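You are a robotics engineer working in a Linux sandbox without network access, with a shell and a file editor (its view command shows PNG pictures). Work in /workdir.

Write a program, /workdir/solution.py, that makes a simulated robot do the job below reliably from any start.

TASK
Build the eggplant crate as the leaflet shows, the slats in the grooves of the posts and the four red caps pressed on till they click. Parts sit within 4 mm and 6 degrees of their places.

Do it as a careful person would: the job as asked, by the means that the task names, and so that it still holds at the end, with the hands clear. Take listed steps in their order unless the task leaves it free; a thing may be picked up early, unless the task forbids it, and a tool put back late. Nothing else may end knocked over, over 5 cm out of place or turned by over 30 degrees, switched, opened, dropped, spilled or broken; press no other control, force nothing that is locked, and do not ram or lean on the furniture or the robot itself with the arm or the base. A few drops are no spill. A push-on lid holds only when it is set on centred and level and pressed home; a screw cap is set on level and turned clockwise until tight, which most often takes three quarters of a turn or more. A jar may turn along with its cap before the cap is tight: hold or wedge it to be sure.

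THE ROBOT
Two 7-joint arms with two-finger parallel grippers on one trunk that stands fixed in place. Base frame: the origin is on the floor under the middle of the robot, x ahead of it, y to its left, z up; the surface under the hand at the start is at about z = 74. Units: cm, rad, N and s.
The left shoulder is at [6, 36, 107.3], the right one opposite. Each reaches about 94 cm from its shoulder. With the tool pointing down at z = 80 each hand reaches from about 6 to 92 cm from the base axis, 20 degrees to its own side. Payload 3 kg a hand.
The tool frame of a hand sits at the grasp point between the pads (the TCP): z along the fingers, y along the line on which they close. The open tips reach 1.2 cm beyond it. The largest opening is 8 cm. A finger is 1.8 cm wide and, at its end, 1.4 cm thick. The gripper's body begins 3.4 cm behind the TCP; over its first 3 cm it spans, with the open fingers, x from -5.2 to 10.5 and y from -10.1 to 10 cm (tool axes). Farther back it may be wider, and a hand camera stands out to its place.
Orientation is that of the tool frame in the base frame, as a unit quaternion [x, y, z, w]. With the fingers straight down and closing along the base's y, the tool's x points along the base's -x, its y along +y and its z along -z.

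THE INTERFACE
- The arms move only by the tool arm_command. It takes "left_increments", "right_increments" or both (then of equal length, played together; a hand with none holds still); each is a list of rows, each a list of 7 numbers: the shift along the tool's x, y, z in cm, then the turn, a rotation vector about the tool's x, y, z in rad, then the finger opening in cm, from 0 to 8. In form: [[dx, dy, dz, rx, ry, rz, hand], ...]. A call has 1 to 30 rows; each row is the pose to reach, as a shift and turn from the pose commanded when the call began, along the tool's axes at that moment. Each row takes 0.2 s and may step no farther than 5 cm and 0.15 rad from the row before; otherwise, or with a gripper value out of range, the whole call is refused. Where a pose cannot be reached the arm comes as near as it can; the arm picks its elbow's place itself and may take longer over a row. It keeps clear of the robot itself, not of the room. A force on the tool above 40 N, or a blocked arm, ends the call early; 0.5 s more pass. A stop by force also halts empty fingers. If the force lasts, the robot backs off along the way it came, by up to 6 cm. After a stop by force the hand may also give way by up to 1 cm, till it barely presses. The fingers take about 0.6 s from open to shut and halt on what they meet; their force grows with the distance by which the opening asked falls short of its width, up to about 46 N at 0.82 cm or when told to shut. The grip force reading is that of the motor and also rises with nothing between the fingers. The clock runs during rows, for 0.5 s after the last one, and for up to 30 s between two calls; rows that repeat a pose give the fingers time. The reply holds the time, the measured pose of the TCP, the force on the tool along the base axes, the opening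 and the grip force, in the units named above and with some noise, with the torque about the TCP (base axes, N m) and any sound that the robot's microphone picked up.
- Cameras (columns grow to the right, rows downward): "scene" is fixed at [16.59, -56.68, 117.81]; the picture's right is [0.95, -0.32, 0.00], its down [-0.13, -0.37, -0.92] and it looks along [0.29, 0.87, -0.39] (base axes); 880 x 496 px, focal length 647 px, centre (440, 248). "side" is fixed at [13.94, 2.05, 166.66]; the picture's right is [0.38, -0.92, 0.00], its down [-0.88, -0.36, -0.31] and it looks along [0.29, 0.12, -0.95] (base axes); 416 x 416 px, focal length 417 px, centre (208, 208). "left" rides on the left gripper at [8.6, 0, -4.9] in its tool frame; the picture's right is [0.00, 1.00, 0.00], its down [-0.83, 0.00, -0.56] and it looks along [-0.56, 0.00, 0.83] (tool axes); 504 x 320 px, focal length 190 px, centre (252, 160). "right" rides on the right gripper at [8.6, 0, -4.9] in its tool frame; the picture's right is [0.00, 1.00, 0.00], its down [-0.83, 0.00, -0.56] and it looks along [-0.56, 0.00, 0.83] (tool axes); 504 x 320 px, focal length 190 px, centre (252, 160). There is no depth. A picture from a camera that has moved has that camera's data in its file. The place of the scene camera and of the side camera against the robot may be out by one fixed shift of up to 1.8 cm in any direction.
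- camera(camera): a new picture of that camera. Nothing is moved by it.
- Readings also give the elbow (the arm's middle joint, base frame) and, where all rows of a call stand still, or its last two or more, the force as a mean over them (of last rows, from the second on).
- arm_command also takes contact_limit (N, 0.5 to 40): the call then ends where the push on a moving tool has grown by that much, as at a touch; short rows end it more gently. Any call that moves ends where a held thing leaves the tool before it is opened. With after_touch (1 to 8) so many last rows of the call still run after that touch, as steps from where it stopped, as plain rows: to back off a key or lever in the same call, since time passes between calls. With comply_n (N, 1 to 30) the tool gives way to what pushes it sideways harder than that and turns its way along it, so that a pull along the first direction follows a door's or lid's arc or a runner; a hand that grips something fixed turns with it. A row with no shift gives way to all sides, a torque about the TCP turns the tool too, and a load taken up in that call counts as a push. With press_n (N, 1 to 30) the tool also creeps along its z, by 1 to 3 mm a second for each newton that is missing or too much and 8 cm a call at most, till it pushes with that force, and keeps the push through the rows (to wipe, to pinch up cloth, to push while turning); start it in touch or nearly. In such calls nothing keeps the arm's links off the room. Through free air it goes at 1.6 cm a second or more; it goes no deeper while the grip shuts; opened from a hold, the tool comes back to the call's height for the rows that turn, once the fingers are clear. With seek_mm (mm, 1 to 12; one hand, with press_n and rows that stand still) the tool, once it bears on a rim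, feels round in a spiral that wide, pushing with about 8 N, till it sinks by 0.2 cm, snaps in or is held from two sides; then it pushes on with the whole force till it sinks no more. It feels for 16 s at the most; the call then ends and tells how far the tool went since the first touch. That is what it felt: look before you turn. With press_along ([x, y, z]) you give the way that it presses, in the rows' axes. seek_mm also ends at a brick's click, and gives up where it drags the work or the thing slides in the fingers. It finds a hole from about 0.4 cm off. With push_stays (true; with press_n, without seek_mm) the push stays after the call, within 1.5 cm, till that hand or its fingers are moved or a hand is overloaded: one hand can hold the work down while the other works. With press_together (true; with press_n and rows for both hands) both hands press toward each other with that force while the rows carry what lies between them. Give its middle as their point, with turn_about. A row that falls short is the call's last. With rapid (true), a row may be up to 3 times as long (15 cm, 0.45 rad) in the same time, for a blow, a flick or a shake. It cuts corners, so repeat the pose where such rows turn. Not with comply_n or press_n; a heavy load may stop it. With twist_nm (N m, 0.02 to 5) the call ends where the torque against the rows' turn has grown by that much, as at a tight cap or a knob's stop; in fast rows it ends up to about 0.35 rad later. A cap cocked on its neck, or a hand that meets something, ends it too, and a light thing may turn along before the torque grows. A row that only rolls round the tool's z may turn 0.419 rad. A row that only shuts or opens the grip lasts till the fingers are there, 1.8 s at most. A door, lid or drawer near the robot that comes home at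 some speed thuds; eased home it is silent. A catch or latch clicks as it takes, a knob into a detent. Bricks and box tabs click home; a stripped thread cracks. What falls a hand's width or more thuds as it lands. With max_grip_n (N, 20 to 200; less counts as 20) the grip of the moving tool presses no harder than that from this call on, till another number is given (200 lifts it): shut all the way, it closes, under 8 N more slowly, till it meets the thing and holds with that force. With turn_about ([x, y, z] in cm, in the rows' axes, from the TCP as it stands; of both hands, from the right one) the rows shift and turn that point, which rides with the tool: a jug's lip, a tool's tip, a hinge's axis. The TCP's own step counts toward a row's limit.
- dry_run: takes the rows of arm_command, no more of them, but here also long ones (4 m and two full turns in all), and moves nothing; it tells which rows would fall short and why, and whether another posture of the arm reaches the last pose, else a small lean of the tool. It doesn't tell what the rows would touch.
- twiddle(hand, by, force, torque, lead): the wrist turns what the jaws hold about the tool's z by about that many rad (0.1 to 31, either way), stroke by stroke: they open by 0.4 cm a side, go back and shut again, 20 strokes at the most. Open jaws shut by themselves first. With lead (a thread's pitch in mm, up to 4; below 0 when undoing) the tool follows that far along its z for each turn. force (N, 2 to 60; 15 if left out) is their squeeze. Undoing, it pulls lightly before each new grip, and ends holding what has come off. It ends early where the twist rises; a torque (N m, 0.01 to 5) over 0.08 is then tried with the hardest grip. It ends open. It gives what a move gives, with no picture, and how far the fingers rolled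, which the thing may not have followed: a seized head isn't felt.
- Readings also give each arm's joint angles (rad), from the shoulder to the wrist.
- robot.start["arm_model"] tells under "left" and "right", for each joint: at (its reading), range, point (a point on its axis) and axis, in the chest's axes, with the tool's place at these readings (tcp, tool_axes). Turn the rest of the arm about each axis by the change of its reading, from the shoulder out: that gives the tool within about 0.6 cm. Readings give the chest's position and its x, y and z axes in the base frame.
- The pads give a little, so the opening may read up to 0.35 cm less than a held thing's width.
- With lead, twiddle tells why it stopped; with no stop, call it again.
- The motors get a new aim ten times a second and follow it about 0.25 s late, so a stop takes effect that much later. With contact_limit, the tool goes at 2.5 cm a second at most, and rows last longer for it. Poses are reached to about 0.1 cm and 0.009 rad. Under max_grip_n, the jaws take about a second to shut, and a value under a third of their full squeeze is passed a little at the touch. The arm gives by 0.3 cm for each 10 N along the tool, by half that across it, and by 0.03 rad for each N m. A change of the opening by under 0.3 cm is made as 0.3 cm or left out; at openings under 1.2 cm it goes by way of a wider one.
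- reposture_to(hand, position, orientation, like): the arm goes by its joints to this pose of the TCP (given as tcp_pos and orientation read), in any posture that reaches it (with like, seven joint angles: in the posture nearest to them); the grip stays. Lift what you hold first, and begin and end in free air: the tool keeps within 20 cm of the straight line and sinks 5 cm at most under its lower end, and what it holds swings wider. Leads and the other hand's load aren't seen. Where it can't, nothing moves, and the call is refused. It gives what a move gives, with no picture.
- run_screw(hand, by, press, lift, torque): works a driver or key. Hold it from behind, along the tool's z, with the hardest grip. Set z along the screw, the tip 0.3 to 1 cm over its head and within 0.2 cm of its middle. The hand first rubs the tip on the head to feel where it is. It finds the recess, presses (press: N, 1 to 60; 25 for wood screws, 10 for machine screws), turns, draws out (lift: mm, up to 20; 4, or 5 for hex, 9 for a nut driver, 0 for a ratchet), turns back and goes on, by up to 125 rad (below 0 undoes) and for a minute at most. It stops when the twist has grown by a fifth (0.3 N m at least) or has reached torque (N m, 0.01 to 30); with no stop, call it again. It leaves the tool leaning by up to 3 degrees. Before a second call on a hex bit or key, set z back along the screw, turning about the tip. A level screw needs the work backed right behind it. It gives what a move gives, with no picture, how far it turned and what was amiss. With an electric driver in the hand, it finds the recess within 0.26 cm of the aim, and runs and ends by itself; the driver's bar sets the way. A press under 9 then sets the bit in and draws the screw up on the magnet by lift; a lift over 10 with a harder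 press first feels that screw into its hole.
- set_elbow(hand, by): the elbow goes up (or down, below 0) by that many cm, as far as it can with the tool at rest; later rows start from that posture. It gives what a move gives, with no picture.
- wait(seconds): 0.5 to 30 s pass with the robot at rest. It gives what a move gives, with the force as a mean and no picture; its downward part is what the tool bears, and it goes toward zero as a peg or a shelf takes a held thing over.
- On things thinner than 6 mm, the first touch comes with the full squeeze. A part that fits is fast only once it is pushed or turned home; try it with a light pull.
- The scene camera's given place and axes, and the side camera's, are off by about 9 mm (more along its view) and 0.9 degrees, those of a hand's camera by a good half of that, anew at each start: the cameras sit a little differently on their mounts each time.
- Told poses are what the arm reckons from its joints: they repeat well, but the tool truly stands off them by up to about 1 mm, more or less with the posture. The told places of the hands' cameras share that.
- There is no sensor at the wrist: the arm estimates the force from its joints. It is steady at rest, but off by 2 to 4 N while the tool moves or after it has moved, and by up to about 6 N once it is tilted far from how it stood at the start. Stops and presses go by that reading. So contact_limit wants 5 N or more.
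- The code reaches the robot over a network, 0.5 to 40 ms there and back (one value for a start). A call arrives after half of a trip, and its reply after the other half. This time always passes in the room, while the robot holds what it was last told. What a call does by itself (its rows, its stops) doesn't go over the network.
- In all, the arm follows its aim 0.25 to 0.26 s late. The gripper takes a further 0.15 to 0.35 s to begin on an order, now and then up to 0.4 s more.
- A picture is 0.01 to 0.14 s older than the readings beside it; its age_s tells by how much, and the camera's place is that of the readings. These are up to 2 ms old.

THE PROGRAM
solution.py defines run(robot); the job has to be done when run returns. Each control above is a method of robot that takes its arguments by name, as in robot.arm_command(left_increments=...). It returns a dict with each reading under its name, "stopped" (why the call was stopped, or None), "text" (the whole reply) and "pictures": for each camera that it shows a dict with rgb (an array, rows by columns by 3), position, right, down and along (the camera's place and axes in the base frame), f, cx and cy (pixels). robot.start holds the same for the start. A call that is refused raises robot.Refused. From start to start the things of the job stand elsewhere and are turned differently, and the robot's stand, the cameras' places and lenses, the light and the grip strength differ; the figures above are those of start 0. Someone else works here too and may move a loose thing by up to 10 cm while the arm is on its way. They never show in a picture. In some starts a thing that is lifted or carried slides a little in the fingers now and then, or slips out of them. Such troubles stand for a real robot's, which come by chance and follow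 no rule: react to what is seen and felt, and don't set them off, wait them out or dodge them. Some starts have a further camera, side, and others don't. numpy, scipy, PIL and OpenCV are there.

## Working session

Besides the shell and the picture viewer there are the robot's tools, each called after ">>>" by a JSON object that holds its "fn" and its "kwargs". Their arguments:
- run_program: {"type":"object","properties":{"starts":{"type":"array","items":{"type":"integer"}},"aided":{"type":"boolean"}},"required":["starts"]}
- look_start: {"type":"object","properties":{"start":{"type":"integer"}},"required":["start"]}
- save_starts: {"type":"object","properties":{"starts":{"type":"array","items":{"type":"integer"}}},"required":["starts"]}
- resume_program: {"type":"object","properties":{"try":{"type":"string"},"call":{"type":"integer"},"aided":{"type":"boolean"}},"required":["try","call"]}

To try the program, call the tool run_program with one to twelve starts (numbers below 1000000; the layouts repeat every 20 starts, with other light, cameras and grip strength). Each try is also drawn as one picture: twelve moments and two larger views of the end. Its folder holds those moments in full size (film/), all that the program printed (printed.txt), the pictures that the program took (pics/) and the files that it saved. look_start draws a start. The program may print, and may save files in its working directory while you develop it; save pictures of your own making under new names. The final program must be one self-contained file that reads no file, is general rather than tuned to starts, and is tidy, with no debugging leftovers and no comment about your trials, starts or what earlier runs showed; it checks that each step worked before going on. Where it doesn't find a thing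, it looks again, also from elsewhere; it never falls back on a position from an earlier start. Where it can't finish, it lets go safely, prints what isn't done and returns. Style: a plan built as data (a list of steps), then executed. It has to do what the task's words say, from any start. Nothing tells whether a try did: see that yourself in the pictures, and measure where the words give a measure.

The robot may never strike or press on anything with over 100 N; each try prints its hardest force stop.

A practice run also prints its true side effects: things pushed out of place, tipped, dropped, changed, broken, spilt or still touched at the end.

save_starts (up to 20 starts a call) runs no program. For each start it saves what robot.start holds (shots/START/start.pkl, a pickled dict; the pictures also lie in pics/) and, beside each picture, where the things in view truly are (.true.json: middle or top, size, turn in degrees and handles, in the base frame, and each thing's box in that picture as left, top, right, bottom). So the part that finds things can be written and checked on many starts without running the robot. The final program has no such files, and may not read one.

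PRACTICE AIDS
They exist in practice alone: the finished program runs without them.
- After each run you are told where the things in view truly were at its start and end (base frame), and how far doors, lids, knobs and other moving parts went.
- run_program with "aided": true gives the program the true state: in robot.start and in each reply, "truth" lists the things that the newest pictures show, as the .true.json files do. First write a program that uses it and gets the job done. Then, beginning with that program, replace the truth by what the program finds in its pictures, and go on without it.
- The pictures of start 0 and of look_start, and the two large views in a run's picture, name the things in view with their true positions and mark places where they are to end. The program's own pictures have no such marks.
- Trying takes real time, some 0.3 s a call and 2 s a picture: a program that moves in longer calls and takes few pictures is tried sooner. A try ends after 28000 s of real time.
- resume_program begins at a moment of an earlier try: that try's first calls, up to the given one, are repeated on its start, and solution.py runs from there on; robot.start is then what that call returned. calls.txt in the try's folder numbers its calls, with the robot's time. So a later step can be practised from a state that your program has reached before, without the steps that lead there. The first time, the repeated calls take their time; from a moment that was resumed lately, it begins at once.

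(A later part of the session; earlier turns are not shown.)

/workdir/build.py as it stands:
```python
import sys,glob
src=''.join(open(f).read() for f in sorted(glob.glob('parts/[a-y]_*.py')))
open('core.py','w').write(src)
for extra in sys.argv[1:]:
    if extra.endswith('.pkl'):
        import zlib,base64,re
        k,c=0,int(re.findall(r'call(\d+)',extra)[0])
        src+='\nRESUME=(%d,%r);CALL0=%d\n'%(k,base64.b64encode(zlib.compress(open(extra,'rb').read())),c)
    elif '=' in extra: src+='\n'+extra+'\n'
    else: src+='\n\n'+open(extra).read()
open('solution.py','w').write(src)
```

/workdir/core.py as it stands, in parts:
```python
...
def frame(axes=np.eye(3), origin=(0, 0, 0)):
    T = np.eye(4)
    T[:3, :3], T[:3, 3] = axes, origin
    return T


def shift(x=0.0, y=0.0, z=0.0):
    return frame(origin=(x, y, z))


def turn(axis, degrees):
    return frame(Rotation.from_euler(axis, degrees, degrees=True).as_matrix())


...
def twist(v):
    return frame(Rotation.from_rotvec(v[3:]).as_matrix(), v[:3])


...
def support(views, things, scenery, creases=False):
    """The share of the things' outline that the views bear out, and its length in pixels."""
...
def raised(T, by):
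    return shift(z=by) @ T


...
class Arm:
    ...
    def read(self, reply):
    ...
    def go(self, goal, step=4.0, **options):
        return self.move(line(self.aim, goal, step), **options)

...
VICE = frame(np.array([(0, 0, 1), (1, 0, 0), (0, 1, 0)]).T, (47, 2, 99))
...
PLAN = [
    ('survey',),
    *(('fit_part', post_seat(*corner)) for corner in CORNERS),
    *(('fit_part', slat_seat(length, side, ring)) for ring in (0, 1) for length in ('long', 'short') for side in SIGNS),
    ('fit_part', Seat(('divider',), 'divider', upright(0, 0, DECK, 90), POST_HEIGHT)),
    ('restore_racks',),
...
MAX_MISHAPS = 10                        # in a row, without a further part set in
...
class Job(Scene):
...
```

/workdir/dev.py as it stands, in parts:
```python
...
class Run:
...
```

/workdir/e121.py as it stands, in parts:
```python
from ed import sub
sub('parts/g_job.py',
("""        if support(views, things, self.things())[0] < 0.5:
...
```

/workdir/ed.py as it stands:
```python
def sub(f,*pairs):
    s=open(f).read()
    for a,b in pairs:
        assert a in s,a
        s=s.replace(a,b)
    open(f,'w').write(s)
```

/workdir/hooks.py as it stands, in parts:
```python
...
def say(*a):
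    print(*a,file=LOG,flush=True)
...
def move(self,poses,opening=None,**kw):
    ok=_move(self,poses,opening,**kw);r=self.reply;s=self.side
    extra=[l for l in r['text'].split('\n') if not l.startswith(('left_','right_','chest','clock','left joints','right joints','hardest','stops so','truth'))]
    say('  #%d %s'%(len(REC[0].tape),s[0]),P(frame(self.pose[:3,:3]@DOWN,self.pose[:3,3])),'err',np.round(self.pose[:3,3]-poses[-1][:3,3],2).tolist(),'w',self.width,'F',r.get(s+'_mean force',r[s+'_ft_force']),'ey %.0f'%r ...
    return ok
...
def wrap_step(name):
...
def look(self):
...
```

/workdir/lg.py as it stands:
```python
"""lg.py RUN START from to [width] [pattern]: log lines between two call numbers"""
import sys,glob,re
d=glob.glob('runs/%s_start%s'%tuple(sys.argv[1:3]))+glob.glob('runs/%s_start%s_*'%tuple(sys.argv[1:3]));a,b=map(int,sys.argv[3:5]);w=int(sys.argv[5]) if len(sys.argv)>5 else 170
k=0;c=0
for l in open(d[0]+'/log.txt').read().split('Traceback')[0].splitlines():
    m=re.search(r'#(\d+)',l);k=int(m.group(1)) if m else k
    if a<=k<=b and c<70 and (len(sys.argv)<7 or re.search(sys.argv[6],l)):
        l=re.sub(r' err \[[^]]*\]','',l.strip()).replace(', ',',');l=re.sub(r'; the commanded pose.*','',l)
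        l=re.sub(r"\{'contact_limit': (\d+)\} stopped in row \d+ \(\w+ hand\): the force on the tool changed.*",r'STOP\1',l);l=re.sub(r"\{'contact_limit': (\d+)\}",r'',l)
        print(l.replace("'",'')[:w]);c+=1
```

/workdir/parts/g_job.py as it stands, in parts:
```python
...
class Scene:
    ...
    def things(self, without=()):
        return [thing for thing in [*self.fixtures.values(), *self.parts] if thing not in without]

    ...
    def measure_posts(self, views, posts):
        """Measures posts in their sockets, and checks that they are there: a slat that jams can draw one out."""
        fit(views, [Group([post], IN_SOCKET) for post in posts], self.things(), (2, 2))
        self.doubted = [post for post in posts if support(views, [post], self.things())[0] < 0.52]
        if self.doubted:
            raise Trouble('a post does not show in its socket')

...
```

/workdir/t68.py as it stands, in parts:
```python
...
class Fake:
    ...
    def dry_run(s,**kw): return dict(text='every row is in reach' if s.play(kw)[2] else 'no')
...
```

```bash
cd /workdir && grep -E "^==|!!|NOTE|choose|truth" runs/052_start173/log.txt | grep -v "LOAD" | cut -c1-200 | head -50
```

```text
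   choose 2.4 ('long slat', -1, 0) w0.7   long slat (59.55 51.94 74.80|-0.0 0.2 0.1) at [58, 52, 78, 0, 0, 15] put [59, 28, 79, -92, 15, 0] open 1.9 1.4s
== recover #9 t 31
== take_stock #30 t 92
   NOTE stock: missing [] astray [('post', [52.3, 38.7, 76.4], 90)]
== fit_part ('post', -1, -1) #86 t 250
   NOTE choose: none [('post', '(56.40 38.73 76.41|-90.2 40.9 90.0)')]
== drag post  #86 t 253
== unbuild post #86 t 253
== pull_away post #86 t 255
== slide long rack  #86 t 255
== take_stock #96 t 289
   NOTE stock: missing [] astray [('post', [52.3, 38.7, 76.4], 90)]
   NOTE   choose 26.4 table w2.4 rough  post (56.41 38.67 76.43|-90.5 41.3 89.9) at [49, 38, 77, 173, 22, 7] put [47, 51, 76, -120, -5, 3] open 5.6 3.6s
== take_stock #143 t 385
   NOTE stock: missing [] astray [('post', [48.0, 53.6, 75.3], 90)]
   NOTE   choose 6.6 rack w2.4   post (50.05 57.19 75.31|-29.9 -0.2 90.2) at [47, 51, 76, -120, 43, -25] put [51, 18, 83, -96, -40, 4] open 3.7 0.9s
== take_stock #202 t 525
     truth #228 OFF long slat [64.7, 42.9, 77.0] d[-0.7, -3.3, 0.1] tilt 11
   NOTE stock: missing [] astray []
   choose 0.7 ('post', -1, -1) w2.4   post (50.96 17.26 75.94|-5.9 0.1 -0.0) at [51, 17, 84, -6, 0, 5] put [59, 36, 84, -90, 5, 0] open 4.0 0.1s
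== fit_part ('long slat', -1, 0) #282 t 713
   choose 3.9 ('long slat', -1, 0) w0.7   long slat (66.01 49.55 74.74|-9.7 0.0 -0.0) at [66, 50, 78, -10, 2, 15] put [59, 26, 79, -91, 15, 0] open 1.9 2.0s
!! Trouble in fit_part a post does not show in its socket
== recover #306 t 806
== take_stock #319 t 845
   NOTE stock: missing [] astray []
== fit_part ('long slat', -1, 0) #339 t 877
   choose 4.4 ('long slat', -1, 0) w0.7   long slat (65.88 49.52 74.72|-9.6 -0.2 -0.1) at [66, 50, 78, -10, 2, 15] put [58, 27, 79, 89, -15, 1] open 1.9 2.3s
== fit_part ('long slat', 1, 0) #358 t 949
   choose 2.1 ('long slat', 1, 0) w0.7   long slat (66.54 52.78 74.71|-9.7 0.0 0.0) at [66, 52, 78, -9, 7, 14] put [70, 27, 79, -91, 15, 0] open 2.2 1.0s
== clear_hands #378 t 1020
```

```bash
cd /workdir && python lg.py 052 173 286 306 215 | head -40; python lg.py 052 173 88 95 170 | head
```

```text
fit #286 long rack 5 v1 (65.58 47.75 73.92|-9.8 0.0 0.0) d [-0.11 -0.15 -0.02|-0.0 -0.0 -0.1] sup 0.75 2073
best long slat (65.89 49.43 74.72|-9.9 0.0 -0.1) d [0.01 0.01 0.00|0.0 -0.0 -0.0] 0.89
#287 l (65.93 49.39 78.21|-9.8 14.9 -0.0) w 1.9 F [0.1,-0.31,0.4] ey 42 
#288 l (65.93 49.39 78.21|-9.8 14.9 -0.0) w 0.7 F [0.15,-0.64,0.64] ey 42
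#289 l (65.92 49.41 80.72|-9.8 14.9 -0.0) w 0.7 F [-0.42,-0.47,-0.95] ey 42
#291 l (58.47 26.23 91.18|-90.9 15.0 -0.3) w 0.7 F [0.31,-1.59,-0.2] ey 35
#293 r (65.16 8.21 100.15|109.8 -34.6 -0.0) w 7.99 F [-0.32,-1.78,-0.51] ey -16
truth #294 LOAD d[-0.06,-0.03,-0.07] tilt 0/0.4
fit #294 floor 5 v1 (64.71 26.17 74.02|-90.7 0.1 -0.2) d [0.03 -0.00 -0.01|-0.0 -0.0 0.2] sup 0.88 2040
fit #295 floor 5 v1 (64.71 26.17 74.02|-90.7 0.1 -0.2) d [0.00 -0.00 0.00|0.0 -0.0 -0.0] sup 0.92 1535 lens [0.31 -0.25 -0.38|-0.3 -0.3 0.4]
fit #295 post 1 v2 (58.64 35.74 75.85|-90.9 0.1 -0.2) d [-0.01 0.00 0.00|-0.0 -0.0 -0.5] sup 0.94 336
fit #295 post 1 v2 (58.40 16.75 75.83|-0.5 0.2 0.0) d [-0.00 -0.01 0.00|0.0 -0.0 0.2] sup 0.92 294
best long slat (58.53 26.38 87.73|-90.6 -0.1 -0.4) d [-0.00 0.01 0.08|0.0 -0.1 0.1] 0.86
#296 l (58.53 26.06 89.73|-90.8 12.5 -0.3) w 0.7 F [-0.03,-1.65,0.8] ey 35
#298 l (58.49 26.18 82.67|-91.0 14.8 -0.3) w 0.7 F [-0.3,-0.3,0.1] ey 35 STOP9
#299 l (58.54 26.19 93.74|-90.9 12.1 -0.2) w 0.7 F [0.63,-1.2,-0.13] ey 35
truth #300 OFF crate floor [64.0,26.6,75.6] d[-0.7,0.4,-0.0] tilt 0; OFF corner post [70.0,17.1,80.0] d[-0.8,0.5,0.1] tilt 0; OFF corner post [57.6,17.3,80.0] d[-0.8,0.5,0.1] tilt 0; OFF corner post [57.9,36.3,80.0]
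fit #301 floor 5 v1 (64.71 26.17 74.02|-90.7 0.1 -0.2) d [-0.00 -0.00 0.00|0.0 -0.0 -0.0] sup 0.92 1497 lens [-0.28 -0.42 -1.09|-0.1 0.0 0.0]
best long slat (58.56 26.18 90.31|-90.6 -2.9 -0.1) d [-0.07 -0.00 -0.02|0.0 -0.0 0.1] 0.44
best long slat (58.55 25.33 90.23|-90.7 -25.6 -0.1) d [0.78 0.00 -0.15|-0.0 -22.7 -0.0] 0.78
best long slat (58.54 25.37 90.00|-90.8 -25.6 -0.1) d [0.80 -0.01 -0.35|-0.1 -22.7 -0.2] 0.79
#302 r (41.92 -42.02 106.16|49.7 -9.6 -0.3) w 7.99 F [0.37,-0.86,-0.56] ey -51
#304 l (58.55 25.39 91.50|-90.5 37.9 -0.0) w 0.7 F [-0.06,-3.73,1.54] ey 32
truth #305 LOAD d[-0.62,-0.07,-0.68] tilt 1/0.2
fit #305 floor 5 v1 (64.04 26.75 74.02|-91.0 0.1 -0.2) d [-0.57 -0.68 0.01|-0.0 -0.0 -0.3] sup 0.90 1634
fit #306 floor 5 v1 (64.04 26.75 74.02|-91.0 0.1 -0.2) d [0.00 0.00 0.00|0.0 0.0 0.0] sup 0.91 184 lens [0.59 -0.15 -0.44|-0.1 -0.4 0.4]
fit #306 post 1 v2 (58.02 36.37 75.86|-91.3 -0.0 -0.2) d [-0.02 -0.00 0.00|-0.0 -0.1 -0.1] sup 0.91 97
fit #306 post 1 v2 (57.69 17.37 75.84|-1.0 0.2 0.0) d [0.01 -0.00 0.00|0.0 0.0 -0.3] sup 0.00 0
!! Trouble in fit_part a post does not show in its socket
== recover #306 t 806
#89 l (67.77 53.92 81.14|89.7 0.2 0.2) w 2.97 F [-0.34,-0.07,0.34] ey 39
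fit #90 long rack 5 v1 (59.52 46.80 73.96|-0.2 0.0 0.0) d [0.03 -0.05 -0.01|0.0 -0.0 -0.1] sup 0.87 2050
#91 l (67.54 53.77 76.15|89.7 -0.2 0.0) w 2.97 F [0.63,-0.91,0.27] ey 39 
#92 l (67.53 53.77 76.16|89.7 -0.2 0.0) w 0.97 F [0.29,-0.85,0.31] ey 39
#93 l (74.78 53.21 76.16|80.2 -0.2 0.0) w 0.97 F [0.37,-0.01,0.39] ey 40 
#94 l (74.78 53.21 76.16|80.2 -0.2 0.0) w 2.16 F [0.17,-0.03,0.21] ey 40
#95 l (74.77 53.23 82.15|80.2 -0.2 0.0) w 2.16 F [0.33,-0.23,0.89] ey 40
```

```bash
cd /workdir && cat > t118.py <<'E'
from dev import *
R=Run('052_start173')
for k in range(294,300):
    n,kw,r=R.tape[k-1]
    print(k,n,len(kw.get('left_increments',[])),r.get('clock'),r.get('left_tcp_pos'),r.get('left_ft_force'),r.get('left_wrist_torque'),r.get('left_grip_width'),r.get('left_gripper_force'),[l[:150] for l in r['text'].split('\n') if l.startswith(('heard','stopped'))])
    if k in(294,296,297,298,299): print('    ',[(t['name'][-5:],t['centre'],t['yaw'],t['tilt']) for t in r['truth'] if t['name']=='corner post' and t['centre'][0]<62 or t['name']=='crate floor' or t['name']=='long slat' and t['centre'][2]>78])
for k in (297,298): print(np.round(np.array(R.tape[k-1][1]['left_increments'])[:,:6]*[1,1,1,57.3,57.3,57.3],2)[:,[0,1,2,4]].tolist())
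E
python t118.py | cut -c1-900; grep -E "best (long|short) slat|best divider|best post" runs/050_start173/log.txt | awk -F'd \\[' '{split($2,a,"[] |]"); if ((a[1]>0.15||a[1]<-0.15||a[3]>0.15||a[3]<-0.15||a[5]>1.5||a[5]<-1.5)) print}' | cut -c1-140 | head
```

```text
294 camera 0 None None None None None None []
     [('floor', [64.7, 26.0, 75.6], -91.0, 0), (' post', [58.4, 16.6, 80.0], -1.0, 0), (' post', [58.6, 35.6, 80.0], -91.0, 0), (' slat', [58.5, 26.3, 89.9], -91.0, 0)]
295 camera 0 None None None None None None []
296 arm_command 5 947.6 [58.53, 26.06, 89.73] [-0.3, -1.7, 0.7] [0.23, -0.03, -0.03] 0.7 31.0 []
     [('floor', [64.7, 26.0, 75.6], -91.0, 0), (' post', [58.4, 16.6, 80.0], -1.0, 0), (' post', [58.6, 35.6, 80.0], -91.0, 0), (' slat', [58.5, 26.0, 88.5], -91.0, 2)]
297 arm_command 28 953.8 [58.54, 26.27, 84.76] [-1.5, 1.2, 4.6] [-0.28, 0.05, -0.01] 0.7 31.1 []
     [('floor', [64.0, 26.8, 75.6], -92.0, 0), (' post', [57.9, 16.8, 80.2], -2.0, 9), (' post', [58.0, 36.5, 80.0], -92.0, 0), (' slat', [58.5, 25.9, 83.5], -91.0, 16)]
298 arm_command 13 955.5 [58.49, 26.18, 82.67] [-0.3, -0.3, 0.1] [0.26, -0.14, 0.09] 0.7 31.0 ["stopped in row 6 (left hand): the force on the tool changed by as much as was asked; the commanded pose now lies on the row's line, as far along as th"]
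     [('floor', [64.0, 26.6, 75.6], -91.0, 0), (' post', [58.0, 16.5, 80.2], -1.0, 10), (' post', [57.9, 36.3, 80.0], -91.0, 0), (' slat', [58.4, 25.6, 81.4], -91.0, 24)]
299 arm_command 25 961.1 [58.54, 26.19, 93.74] [0.7, -1.2, -0.2] [0.11, -0.07, -0.05] 0.7 30.8 []
     [('floor', [64.0, 26.6, 75.6], -91.0, 0), (' post', [57.6, 17.3, 80.0], -2.0, 0), (' post', [57.9, 36.3, 80.0], -91.0, 0), (' slat', [58.5, 25.5, 92.5], -91.0, 26)]
[[0.08, 0.03, 0.05, -0.3], [0.05, 0.03, 0.17, -0.3], [0.03, 0.03, 0.29, -0.3], [0.0, 0.03, 0.41, -0.3], [-0.02, 0.03, 0.54, -0.3], [-0.05, 0.03, 0.66, -0.3], [-0.08, 0.03, 0.78, -0.3], [0.05, 0.03, 0.81, -0.3], [0.18, 0.03, 0.84, -0.3], [0.31, 0.03, 0.86, -0.3], [0.29, 0.03, 0.99, -0.3], [0.26, 0.03, 1.12, -0.3], [0.23, 0.03, 1.24, -0.3], [0.21, 0.03, 1.37, -0.3], [0.18, 0.02, 1.49, -0.3], [0.15, 0.02, 1.62, -0.3], [0.12, 0.02, 1.74, -0.3], [0.03, 0.02, 1.83, 0.28], [-0.06, 0.02, 1.91, 0.86], [-0.16, 0.02, 1.99, 1.44], [-0.25, 0.02, 2.07, 2.02], [-0.35, 0.02, 2.15, 2.6], [-0.45, 0.02, 2.63, 2.6], [-0.55, 0.02, 3.11, 2.6], [-0.66, 0.02, 3.58, 2.6], [-0.76, 0.02, 4.06, 2.6], [-0.86, 0.02, 4.54, 2.6], [-0.97, 0.01, 5.02, 2.6]]
[[-0.12, -0.0, 0.47, -0.0], [-0.25, -0.0, 0.94, -0.0], [-0.37, -0.0, 1.42, -0.0], [-0.5, -0.01, 1.89, -0.0], [-0.62, -0.01, 2.36, -0.0], [-0.75, -0.01, 2.83, -0.0], [-0.87, -0.01, 3.3, -0.0], [-0.99, -0.01, 3.78, -0.0], [-1.12, -0.01, 4.25, -0.0], [-1.24, -0.02, 4.72, -0.0], [-1.37, -0.02, 5.19, -0.0], [-1.37, -0.02, 5.19, -0.0], [-1.37, -0.02, 5.19, -0.0]]
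     best post rack (51.96 27.22 73.99|-4.0 -0.1 0.1) d [-0.31 0.18 -0.01|0.1 -0.1 2.0] 0.78
```

```bash
cd /workdir && cat > t119.py <<'E'
from dev import *
R=Run('052_start173')
for k in (291,293,296,297,298,299):
    n,kw,r=R.tape[k-1]
    print(k,r['clock'],r['left_joint angles'],r['left_elbow'],r['right_tcp_pos'],r['right_elbow'],r['right_ft_force'])
print(R.tape[296][2]['text'][:1500])
m=R.start['arm_model']['left'] if 'arm_model' in R.start else None
R=Run('050_start173')
for k in range(130,146):
    n,kw,r=R.tape[k-1]
    if n=='arm_command' and 'left_increments' in kw: print(k,len(kw['left_increments']),r['clock'],r['left_tcp_pos'],r['left_joint angles'],r['left_elbow'])
print([j['range'] for j in R.start['arm_model']['left']['joints']] if 'joints' in R.start['arm_model']['left'] else R.start['arm_model']['left'].keys())
E
python t119.py | cut -c1-400; sed -n 84,115p parts/e_arm.py
```

```text
291 940.2 [-0.096, 0.239, 0.342, 2.21, -0.457, 0.827, -1.012] [21.2, 34.71, 136.19] [42.0, -42.03, 105.94] [-7.1, -50.2, 133.59] [0.6, -1.2, 0.1]
293 945.4 [-0.096, 0.239, 0.342, 2.208, -0.457, 0.827, -1.012] [21.2, 34.71, 136.19] [65.16, 8.21, 100.15] [24.01, -16.21, 126.0] [-0.4, -2.3, -0.3]
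296 947.6 [-0.108, 0.264, 0.342, 2.222, -0.438, 0.771, -1.028] [21.9, 34.91, 135.79] [65.16, 8.19, 100.16] [24.01, -16.21, 126.0] [0.0, -1.8, -0.1]
297 953.8 [-0.105, 0.38, 0.332, 2.204, -0.578, 0.719, -0.915] [25.21, 35.28, 133.69] [65.15, 8.19, 100.16] [24.01, -16.21, 126.0] [0.8, -2.4, -0.2]
298 955.5 [-0.084, 0.429, 0.307, 2.196, -0.623, 0.688, -0.871] [26.4, 35.2, 132.8] [65.16, 8.19, 100.16] [24.01, -16.21, 126.0] [0.6, -1.3, -0.7]
299 961.1 [-0.159, 0.183, 0.398, 2.213, -0.374, 0.843, -1.089] [19.61, 34.9, 137.02] [65.16, 8.19, 100.16] [24.01, -16.21, 126.0] [0.7, -0.7, -1.0]
clock: 953.8
left_tcp_pos: [58.54, 26.27, 84.76]
left_orientation: [0.708, 0.695, 0.088, -0.091]
left_ft_force: [-1.5, 1.2, 4.6]
left_wrist_torque: [-0.28, 0.05, -0.01]
left_grip_width: 0.7
left_gripper_force: 31.1
left_joint angles: [-0.105, 0.38, 0.332, 2.204, -0.578, 0.719, -0.915]
left_elbow: [25.21, 35.28, 133.69]
right_tcp_pos: [65.15, 8.19, 100.16]
right_orientation: [0.781, -0.549, -0.243, -0.171]
right_ft_force: [0.8, -2.4, -0.2]
right_wrist_torque: [0.07, -0.05, 0.09]
right_grip_width: 7.99
right_gripper_force: 0.0
right_joint angles: [1.049, 0.764, -0.771, 1.393, 1.162, 1.337, -1.883]
right_elbow: [24.01, -16.21, 126.0]
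left joints allow a turn about the tool's z of: [2.967, -3.142]
chest position: [-0.02, 0.01, 107.3]
chest axes: [[1.0, 0.0, 0.0001], [0.0, 1.0, -0.0001], [-0.0001, 0.0001, 1.0]]
130 5 288.2 [57.42, 51.8, 78.28] [-0.157, 0.572, -0.122, 2.046, -0.012, 0.78, -0.26] [29.48, 40.79, 129.41]
131 7 290.1 [57.43, 51.79, 80.83] [-0.154, 0.517, -0.127, 2.056, -0.017, 0.826, -0.258] [28.31, 40.5, 130.7]
133 22 295.2 [59.35, 27.69, 91.22] [0.07, 0.236, 0.143, 2.201, -0.41, 0.801, -1.086] [21.22, 33.79, 136.09]
141 6 306.2 [59.36, 27.61, 89.62] [0.051, 0.262, 0.148, 2.217, -0.37, 0.738, -1.119] [22.0, 34.0, 135.71]
142 28 312.4 [59.28, 27.69, 84.09] [0.093, 0.384, 0.105, 2.201, -0.494, 0.668, -1.0] [25.3, 33.29, 133.5]
143 12 315.3 [59.31, 27.68, 79.29] [0.112, 0.497, 0.073, 2.175, -0.552, 0.586, -0.941] [28.08, 32.91, 131.1]
144 5 317.2 [59.31, 27.68, 79.29] [0.112, 0.497, 0.073, 2.175, -0.552, 0.586, -0.941] [28.08, 32.91, 131.1]
145 8 319.4 [59.22, 27.71, 85.21] [0.086, 0.358, 0.115, 2.204, -0.482, 0.689, -1.014] [24.59, 33.51, 134.0]
dict_keys(['at', 'range', 'point', 'axis', 'slides', 'tcp', 'tool_axes'])
    """A step did not go as planned."""


def tool_pose(x, y, z, yaw=0.0, pitch=0.0, roll=0.0):
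    """Fingers down; at yaw 0 they close along y, with the camera toward the robot. Pitch raises the camera's side."""
    return frame(Rotation.from_euler('ZYX', (yaw, pitch, roll), degrees=True).as_matrix() @ DOWN, (x, y, z))


def raised(T, by):
    return shift(z=by) @ T


def coordinates(T):
    """A tool's position, its turn about the upright, and its lean as a level rotation vector."""
    axis = np.cross(-UP, T[:3, 2])
    lean = unit(axis) * np.arctan2(np.linalg.norm(axis), -T[2, 2])
    return np.r_[T[:3, 3], yaw_of(Rotation.from_rotvec(-lean).as_matrix() @ T[:3, :3] @ DOWN), np.degrees(lean[:2])]


def pose_at(c):
    return frame(Rotation.from_rotvec((*c[4:], 0), degrees=True).as_matrix(), c[:3]) @ tool_pose(0, 0, 0, c[3])


def spaced(stops, step):
    """Coordinates on straight lines through the stops, no more than step and 8 degrees apart."""
    moves = np.diff(stops, axis=0)
    rows = np.maximum(np.linalg.norm(moves[:, :3], axis=1) / step, (abs(moves[:, 3]) + np.linalg.norm(moves[:, 4:], axis=1)) / 8)
    rows = np.r_[0, np.cumsum(rows + 1e-6)]
    marks = np.linspace(0, rows[-1], int(rows[-1]) + 2)
    return np.array([np.interp(marks, rows, column) for column in np.transpose(stops)]).T
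```

```bash
cd /workdir && python - <<'E'
import pickle,numpy as np
s,t=pickle.load(open('runs/052_start173/tape.pkl','rb'))
rows=np.round(np.array(t[296][1]['left_increments'])[:,:6],5).tolist()
open('exp4.py','w').write('ROWS=%r\n'%rows+'''
def probe(self):
    arm=self.left;arm.opening=0;P0=[arm.aim@twist(np.array(r)) for r in ROWS]
    def tell(k):
        r=arm.reply;say('ROW',k,r['left_tcp_pos'],r['left_ft_force'],r['left_wrist_torque'],[(t['name'][-5:],t['centre'],t['yaw'],t['tilt']) for t in r['truth'] if t['name']=='corner post' and t['centre'][0]<62 or t['name']=='crate floor' or t['name']=='long slat' and t['centre'][2]>78])
    arm.look();self.right.look();arm.move([arm.aim]);tell(0)
    for a,b in ((0,3),(3,5),(5,7),(7,10),(10,13),(13,17),(17,20),(20,22),(22,25),(25,28)):
        arm.move(P0[a:b],contact_limit=9);tell(b);arm.look();self.right.look()
Job.probe=probe;wrap_step('probe');PLAN=[('probe',)];MAX_MISHAPS=1
''')
E
python build.py hooks.py runs/050_start173/state_05_*.pkl "REREAD=True" exp4.py
```

```text
(no output)
```

>>> {"fn": "resume_program", "kwargs": {"try": "047_start173", "call": 142, "aided": true}}

```text
start 173: the program ran to its end; ended at 327 s after 33 calls; force stops 0; side effects: cr long0 is still touched; picture: runs/053_start173/film.png
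truly, at the start (base frame, cm): crate floor middle [65.4, 25.3, 75.6], turned -91.0 degrees; corner post middle [52.5, 35.2, 80.1], turned -94.0 degrees; corner post middle [52.1, 29.8, 80.1], turned -4.0 degrees; corner post middle [51.7, 24.4, 80.1], turned -94.0 degrees; corner post middle [51.3, 19.0, 80.1], turned 176.0 degrees; long slat middle [59.5, 51.8, 77.0], turned 0.0 degrees; short slat middle [55.0, 6.8, 77.0], turned 3.0 degrees; long slat middle [59.5, 48.4, 77.0], turned 0.0 degrees; short slat middle [55.1, 3.4, 77.0], turned 3.0 degrees; long slat middle [59.5, 45.0, 77.0], turned 0.0 degrees; short slat middle [55.3, 0.0, 77.0], turned 3.0 degrees; long slat middle [59.5, 41.6, 77.0], turned 0.0 degrees; short slat middle [55.5, -3.4, 77.0], turned 3.0 degrees; divider middle [55.7, -6.8, 78.9], turned 3.0 degrees; corner cap middle [56.3, 57.9, 74.8], turned -57.0 degrees; corner cap middle [50.3, 12.2, 74.8], turned 102.0 degrees
truly, at the end (base frame, cm): crate floor middle [65.4, 25.4, 75.6], turned -91.0 degrees; corner post middle [71.4, 15.8, 80.0], turned 89.0 degrees; corner post middle [59.1, 16.1, 80.0], turned -2.0 degrees; corner post middle [59.5, 35.1, 80.0], turned -91.0 degrees; corner post middle [71.9, 34.8, 80.0], turned 179.0 degrees; long slat middle [59.4, 25.6, 83.2], turned -91.0 degrees; short slat middle [55.0, 6.8, 77.0], turned 3.0 degrees; long slat middle [59.5, 48.4, 77.0], turned 0.0 degrees; short slat middle [55.1, 3.4, 77.0], turned 3.0 degrees; long slat middle [59.5, 45.0, 77.0], turned 0.0 degrees; short slat middle [55.3, 0.0, 77.0], turned 3.0 degrees; long slat middle [59.5, 41.6, 77.0], turned 0.0 degrees; short slat middle [55.5, -3.4, 77.0], turned 3.0 degrees; divider middle [55.7, -6.8, 78.9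], turned 3.0 degrees; corner cap middle [56.3, 57.9, 74.8], turned -57.0 degrees; corner cap middle [50.3, 12.2, 74.8], turned 102.0 degrees
time 342
```

```bash
cd /workdir && grep ROW runs/053_start173/log.txt | tr -d "'" | sed 's/, /,/g' | cut -c1-260
```

```text
ROW 0 [59.37,25.55,89.59] [-0.2,-1.4,0.0] [0.26,-0.02,0.1] [(floor,[65.4,25.4,75.6],-91.0,0),( post,[59.0,16.1,80.0],-2.0,0),( post,[59.5,35.1,80.0],-92.0,0),( slat,[59.3,25.5,88.3],-91.0,4)]
ROW 3 [59.37,25.64,89.31] [1.0,-1.2,1.5] [0.19,-0.01,0.02] [(floor,[65.4,25.4,75.6],-91.0,0),( post,[59.0,16.1,80.0],-2.0,0),( post,[59.5,35.1,80.0],-92.0,0),( slat,[59.3,25.5,88.0],-91.0,4)]
ROW 5 [59.38,25.61,89.1] [0.5,-1.7,1.2] [0.24,-0.06,-0.04] [(floor,[65.4,25.4,75.6],-91.0,0),( post,[59.0,16.1,80.0],-2.0,0),( post,[59.5,35.1,80.0],-92.0,0),( slat,[59.3,25.5,87.7],-91.0,4)]
ROW 7 [59.36,25.62,88.87] [0.3,-1.8,0.5] [0.28,-0.05,-0.03] [(floor,[65.4,25.4,75.6],-91.0,0),( post,[59.0,16.1,80.0],-2.0,0),( post,[59.5,35.1,80.0],-92.0,0),( slat,[59.3,25.5,87.5],-91.0,4)]
ROW 10 [59.38,26.03,88.9] [1.7,-0.8,0.9] [0.18,0.1,0.0] [(floor,[65.4,25.4,75.6],-91.0,0),( post,[59.0,16.1,80.0],-2.0,0),( post,[59.5,35.1,80.0],-91.0,1),( slat,[59.3,25.9,87.6],-91.0,4)]
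ROW 13 [59.4,26.02,88.5] [0.3,-1.6,1.1] [0.25,-0.08,0.03] [(floor,[65.4,25.4,75.6],-91.0,0),( post,[59.0,16.1,80.0],-2.0,0),( post,[59.5,35.1,80.0],-91.0,1),( slat,[59.4,25.9,87.2],-91.0,4)]
ROW 17 [59.39,26.03,87.96] [0.2,-1.1,2.2] [0.13,-0.06,-0.01] [(floor,[65.4,25.4,75.6],-91.0,0),( post,[59.1,16.1,80.0],-2.0,1),( post,[59.5,35.2,80.0],-91.0,1),( slat,[59.4,25.9,86.6],-91.0,4)]
ROW 20 [59.38,25.87,87.64] [1.6,-0.4,1.1] [0.14,0.18,0.14] [(floor,[65.4,25.4,75.6],-91.0,0),( post,[59.1,16.1,80.0],-2.0,1),( post,[59.5,35.1,80.0],-91.0,1),( slat,[59.4,25.8,86.3],-91.0,2)]
ROW 22 [59.43,25.67,87.47] [0.5,-0.9,0.7] [0.17,0.09,-0.01] [(floor,[65.4,25.4,75.6],-91.0,0),( post,[59.1,16.1,80.0],-2.0,1),( post,[59.5,35.1,80.0],-91.0,0),( slat,[59.4,25.6,86.1],-91.0,1)]
ROW 25 [59.44,25.68,86.01] [0.1,-1.2,0.5] [0.13,0.1,0.02] [(floor,[65.4,25.4,75.6],-91.0,0),( post,[59.1,16.1,80.0],-2.0,1),( post,[59.5,35.1,80.0],-91.0,0),( slat,[59.4,25.6,84.7],-91.0,1)]
ROW 28 [59.43,25.67,84.55] [0.3,-0.5,0.6] [0.11,-0.1,-0.1] [(floor,[65.4,25.4,75.6],-91.0,0),( post,[59.1,16.1,80.0],-2.0,1),( post,[59.5,35.1,80.0],-91.0,0),( slat,[59.4,25.6,83.2],-91.0,1)]
```

```bash
cd /workdir && python - <<'E'
s=open('exp4.py').read()
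a=s.index('    for a,b in');b=s.index('Job.probe')
open('exp5.py','w').write(s[:a]+'''    start=arm.aim
    for n in (7,10,13,17,22,26):
        arm.move(P0[:n],contact_limit=9);tell(n);arm.look();self.right.look()
        arm.move(P0[:n][::-1]+[start]);tell(-n)
'''+s[b:])
E
python build.py hooks.py runs/050_start173/state_05_*.pkl "REREAD=True" exp5.py
```

```text
(no output)
```

>>> {"fn": "resume_program", "kwargs": {"try": "047_start173", "call": 142, "aided": true}}

```text
start 173: the program ran to its end; ended at 362 s after 27 calls; force stops 0; side effects: cr long0 is still touched; picture: runs/054_start173/film.png
truly, at the start (base frame, cm): crate floor middle [65.4, 25.3, 75.6], turned -91.0 degrees; corner post middle [52.5, 35.2, 80.1], turned -94.0 degrees; corner post middle [52.1, 29.8, 80.1], turned -4.0 degrees; corner post middle [51.7, 24.4, 80.1], turned -94.0 degrees; corner post middle [51.3, 19.0, 80.1], turned 176.0 degrees; long slat middle [59.5, 51.8, 77.0], turned 0.0 degrees; short slat middle [55.0, 6.8, 77.0], turned 3.0 degrees; long slat middle [59.5, 48.4, 77.0], turned 0.0 degrees; short slat middle [55.1, 3.4, 77.0], turned 3.0 degrees; long slat middle [59.5, 45.0, 77.0], turned 0.0 degrees; short slat middle [55.3, 0.0, 77.0], turned 3.0 degrees; long slat middle [59.5, 41.6, 77.0], turned 0.0 degrees; short slat middle [55.5, -3.4, 77.0], turned 3.0 degrees; divider middle [55.7, -6.8, 78.9], turned 3.0 degrees; corner cap middle [56.3, 57.9, 74.8], turned -57.0 degrees; corner cap middle [50.3, 12.2, 74.8], turned 102.0 degrees
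truly, at the end (base frame, cm): crate floor middle [65.4, 25.4, 75.6], turned -91.0 degrees; corner post middle [71.4, 15.8, 80.0], turned 89.0 degrees; corner post middle [59.0, 16.1, 80.0], turned -5.0 degrees; corner post middle [59.5, 35.1, 80.0], turned -90.0 degrees; corner post middle [71.9, 34.8, 80.0], turned 179.0 degrees; long slat middle [59.3, 25.5, 88.3], turned -91.0 degrees; short slat middle [55.0, 6.8, 77.0], turned 3.0 degrees; long slat middle [59.5, 48.4, 77.0], turned 0.0 degrees; short slat middle [55.1, 3.4, 77.0], turned 3.0 degrees; long slat middle [59.5, 45.0, 77.0], turned 0.0 degrees; short slat middle [55.3, 0.0, 77.0], turned 3.0 degrees; long slat middle [59.5, 41.6, 77.0], turned 0.0 degrees; short slat middle [55.5, -3.4, 77.0], turned 3.0 degrees; divider middle [55.7, -6.8, 78.9], turned 3.0 degrees; corner cap middle [56.3, 57.9, 74.8], turned -57.0 degrees; corner cap middle [50.3, 12.2, 74.8], turned 102.0 degrees
time 88
```

```bash
cd /workdir && grep ROW runs/054_start173/log.txt | tr -d "'" | sed 's/, /,/g' | cut -c1-260
```

```text
ROW 0 [59.37,25.55,89.59] [-0.2,-1.4,0.0] [0.26,-0.03,0.1] [(floor,[65.4,25.4,75.6],-91.0,0),( post,[59.0,16.1,80.0],-2.0,0),( post,[59.5,35.1,80.0],-92.0,0),( slat,[59.3,25.5,88.3],-91.0,4)]
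ROW 7 [59.36,25.67,88.86] [0.8,-0.9,0.5] [0.06,-0.09,-0.03] [(floor,[65.4,25.4,75.6],-91.0,0),( post,[59.0,16.1,80.0],-2.0,0),( post,[59.5,35.1,80.0],-92.0,0),( slat,[59.3,25.5,87.5],-91.0,4)]
ROW -7 [59.37,25.54,89.64] [1.1,-1.4,1.4] [0.14,0.03,0.01] [(floor,[65.4,25.4,75.6],-91.0,0),( post,[59.0,16.1,80.0],-2.0,0),( post,[59.5,35.1,80.0],-92.0,0),( slat,[59.3,25.4,88.3],-91.0,4)]
ROW 10 [59.45,26.05,88.84] [0.0,-1.9,0.9] [0.26,-0.04,0.0] [(floor,[65.4,25.4,75.6],-91.0,0),( post,[59.0,16.1,80.0],-2.0,0),( post,[59.5,35.1,80.0],-91.0,1),( slat,[59.4,25.9,87.5],-91.0,4)]
ROW -10 [59.35,25.54,89.61] [1.0,-0.9,0.6] [0.18,0.07,-0.06] [(floor,[65.4,25.4,75.6],-91.0,0),( post,[59.0,16.1,80.0],-2.0,0),( post,[59.5,35.1,80.0],-91.0,0),( slat,[59.3,25.5,88.3],-91.0,4)]
ROW 13 [59.44,26.05,88.44] [0.2,-1.2,0.5] [0.02,-0.01,0.0] [(floor,[65.4,25.4,75.6],-91.0,0),( post,[59.0,16.1,80.0],-2.0,0),( post,[59.5,35.1,80.0],-91.0,1),( slat,[59.4,25.9,87.1],-91.0,4)]
ROW -13 [59.34,25.53,89.61] [0.6,-0.2,0.9] [0.17,0.03,-0.07] [(floor,[65.4,25.4,75.6],-91.0,0),( post,[59.0,16.1,80.0],-2.0,0),( post,[59.5,35.1,80.0],-91.0,0),( slat,[59.3,25.4,88.3],-91.0,4)]
ROW 17 [59.44,26.06,87.98] [-1.0,-1.3,1.5] [0.27,-0.15,-0.06] [(floor,[65.4,25.4,75.6],-91.0,0),( post,[59.1,16.1,80.0],-2.0,1),( post,[59.5,35.2,80.0],-91.0,1),( slat,[59.4,25.9,86.6],-91.0,4)]
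ROW -17 [59.35,25.58,89.65] [0.7,-1.7,-0.9] [0.16,-0.07,0.08] [(floor,[65.4,25.4,75.6],-91.0,0),( post,[59.0,16.1,80.0],-2.0,0),( post,[59.5,35.1,80.0],-91.0,0),( slat,[59.3,25.5,88.3],-91.0,4)]
ROW 22 [59.36,25.65,87.5] [0.4,-1.3,-0.2] [0.07,0.02,-0.05] [(floor,[65.4,25.4,75.6],-91.0,0),( post,[59.0,16.1,80.0],-2.0,0),( post,[59.5,35.1,80.0],-91.0,0),( slat,[59.3,25.6,86.2],-91.0,1)]
ROW -22 [59.35,25.55,89.69] [0.6,-0.8,0.6] [0.05,0.12,-0.05] [(floor,[65.4,25.4,75.6],-91.0,0),( post,[59.0,16.1,80.0],-2.0,0),( post,[59.5,35.1,80.0],-91.0,0),( slat,[59.3,25.4,88.3],-91.0,4)]
ROW 26 [59.41,25.64,85.46] [0.4,-0.8,1.6] [0.12,0.0,-0.01] [(floor,[65.4,25.4,75.6],-91.0,0),( post,[59.1,16.1,80.0],-2.0,1),( post,[59.5,35.1,80.0],-91.0,0),( slat,[59.4,25.6,84.1],-91.0,1)]
ROW -26 [59.34,25.57,89.67] [0.7,-1.6,0.7] [0.16,0.05,0.01] [(floor,[65.4,25.4,75.6],-91.0,0),( post,[59.0,16.1,80.0],-5.0,0),( post,[59.5,35.1,80.0],-90.0,0),( slat,[59.3,25.5,88.3],-91.0,4)]
```

```bash
cd /workdir && cat > e122.py <<'E'
from ed import sub
sub('parts/g_job.py',
("""        self.doubted = [post for post in posts if support(views, [post], self.things())[0] < 0.52]
""","""        self.doubted = [post for post in posts for share, length in [support(views, [post], self.things())] if share < 0.52 and length > 60]
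"""))
E
python e122.py; cat > exp6.py <<'E'
def probe(self):
    arm=self.right;arm.go(VICE@turn('z',-90)@shift(z=-12));say(arm.joints,arm.elbow)
    for cam in (1,-1):
      for pitch in (0,25):
        for x in (22.5,27.5,32.5,37.5):
            out=[]
            for y in (-15,-5,5):
                s=''
                for yaw in (0,25,50):
                    T=shift(x,y,74.35)@turn('z',yaw)@turn('y',pitch)@frame(np.array([(0,cam,0),(0,0,cam),(1,0,0)]).T)
                    hi=raised(T@shift(z=-4),16);poses=[hi,T@shift(z=-4),T]
                    t=arm.robot.dry_run(**arm.rows(poses))['text']
                    s+='Y' if 'every row is in reach' in t else 'p' if 'another posture' in t and 'no other' not in t else '-'
                    if y==-5 and yaw==25 and x in(22.5,32.5) and pitch==0: say('   ',t[:420].replace('\n',' '))
                out.append(s)
            say('cam',cam,'pitch',pitch,'x',x,out)
Job.probe=probe;wrap_step('probe');PLAN=[('probe',)];MAX_MISHAPS=1
E
python build.py hooks.py runs/048_start16/stock_call98.pkl exp6.py
```

```text
(no output)
```

>>> {"fn": "resume_program", "kwargs": {"try": "048_start16", "call": 98, "aided": true}}

```text
start 16: the program ran to its end; ended at 247 s after 145 calls; force stops 0; side effects: none; picture: runs/055_start16/film.png
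truly, at the start (base frame, cm): crate floor middle [63.3, 18.9, 75.6], turned -89.0 degrees; corner post middle [51.5, 28.8, 80.1], turned -90.0 degrees; corner post middle [51.5, 23.4, 80.1], turned 0.0 degrees; corner post middle [51.5, 18.0, 80.1], turned -90.0 degrees; corner post middle [51.5, 12.6, 80.1], turned -180.0 degrees; long slat middle [64.5, 50.7, 77.0], turned 16.0 degrees; short slat middle [57.6, 1.3, 77.0], turned 34.0 degrees; long slat middle [65.5, 47.4, 77.0], turned 16.0 degrees; short slat middle [59.5, -1.6, 77.0], turned 34.0 degrees; long slat middle [66.4, 44.1, 77.0], turned 16.0 degrees; short slat middle [61.3, -4.4, 77.0], turned 34.0 degrees; long slat middle [67.4, 40.9, 77.0], turned 16.0 degrees; short slat middle [63.2, -7.2, 77.0], turned 34.0 degrees; divider middle [65.1, -10.1, 78.9], turned 34.0 degrees; corner cap middle [50.2, 46.6, 74.8], turned 43.0 degrees; corner cap middle [45.1, 7.0, 74.8], turned 51.0 degrees
truly, at the end (base frame, cm): crate floor middle [63.3, 18.9, 75.6], turned -89.0 degrees; corner post middle [51.5, 28.8, 80.1], turned -90.0 degrees; corner post middle [51.5, 23.4, 80.1], turned 0.0 degrees; corner post middle [51.5, 18.0, 80.1], turned -90.0 degrees; corner post middle [51.5, 12.6, 80.1], turned -180.0 degrees; long slat middle [64.5, 50.7, 77.0], turned 16.0 degrees; short slat middle [57.6, 1.3, 77.0], turned 34.0 degrees; long slat middle [65.5, 47.4, 77.0], turned 16.0 degrees; short slat middle [59.5, -1.6, 77.0], turned 34.0 degrees; long slat middle [66.4, 44.1, 77.0], turned 16.0 degrees; short slat middle [61.3, -4.4, 77.0], turned 34.0 degrees; long slat middle [67.4, 40.9, 77.0], turned 16.0 degrees; short slat middle [63.2, -7.2, 77.0], turned 34.0 degrees; divider middle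 [75.4, -0.9, 74.3], turned -1.0 degrees; corner cap middle [50.2, 46.6, 74.8], turned 43.0 degrees; corner cap middle [45.1, 7.0, 74.8], turned 51.0 degrees
time 55
```

```bash
cd /workdir && cat runs/055_start16/log.txt | cut -c1-440
```

```text
== probe #0 t 0
  #1 r (47.01 -10.02 99.00|0.0 -0.2 89.9) err [0.01, -0.02, 0.0] w 8.0 F [-0.22, -0.25, -3.26] ey -32  
[ 0.592  0.159 -0.454  2.531  1.73   1.567 -1.101] [ 18.2  -32.1  137.29]
    right hand would fall short: row 1, 2, 3 (row 1: joint 4 at its end (1 is at the shoulder); short by 9.9 cm and 0.367 rad; no clear posture reaches the last pose from here)
cam 1 pitch 0 x 22.5 ['---', '---', '---']
cam 1 pitch 0 x 27.5 ['---', '---', '---']
    right hand would fall short: row 1, 2, 3 (row 1: the arm would meet the robot's body; short by 1.7 cm and 0.087 rad; no clear posture reaches the last pose from here; it does with the tool turned by [-0.105, 0.244, 0.0] rad about the base axes)
cam 1 pitch 0 x 32.5 ['---', '---', '---']
cam 1 pitch 0 x 37.5 ['--p', '--p', '--p']
cam 1 pitch 25 x 22.5 ['---', '---', '---']
cam 1 pitch 25 x 27.5 ['---', '---', '---']
cam 1 pitch 25 x 32.5 ['p--', 'ppp', 'ppp']
cam 1 pitch 25 x 37.5 ['ppp', 'ppp', 'pp-']
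    right hand would fall short: row 1, 2, 3 (row 1: the arm would meet the robot's body; short by 12.0 cm and 1.292 rad; no clear posture reaches the last pose from here)
cam -1 pitch 0 x 22.5 ['---', '---', '---']
cam -1 pitch 0 x 27.5 ['---', '---', '---']
    right hand would fall short: row 1, 2, 3 (row 1: joint 2, 5 at its end (1 is at the shoulder); short by 3.5 cm and 0.559 rad; no clear posture reaches the last pose from here; it does with the tool turned by [-0.105, 0.244, 0.0] rad about the base axes)
cam -1 pitch 0 x 32.5 ['---', '---', '---']
cam -1 pitch 0 x 37.5 ['--p', '--p', '--p']
cam -1 pitch 25 x 22.5 ['---', '---', '---']
cam -1 pitch 25 x 27.5 ['---', '--p', '--p']
cam -1 pitch 25 x 32.5 ['p--', 'ppp', 'ppp']
cam -1 pitch 25 x 37.5 ['ppp', 'ppp', 'pp-']
```

```bash
cd /workdir && python build.py && cp -r parts parts_056 && wc solution.py && grep -n -i -E "hook|exp6|DROPS|pickle|open\(" solution.py | head -20
```

```text
  2386  15719 128647 solution.py
1569:    def is_open(self, seat):
1855:        seats = [seat for seat in SEATS if seat.kind == part.kind and self.is_open(seat)]
1880:            if part.kind != 'cap' and self.is_open(seat) and self.sits_in(part, seat):
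```

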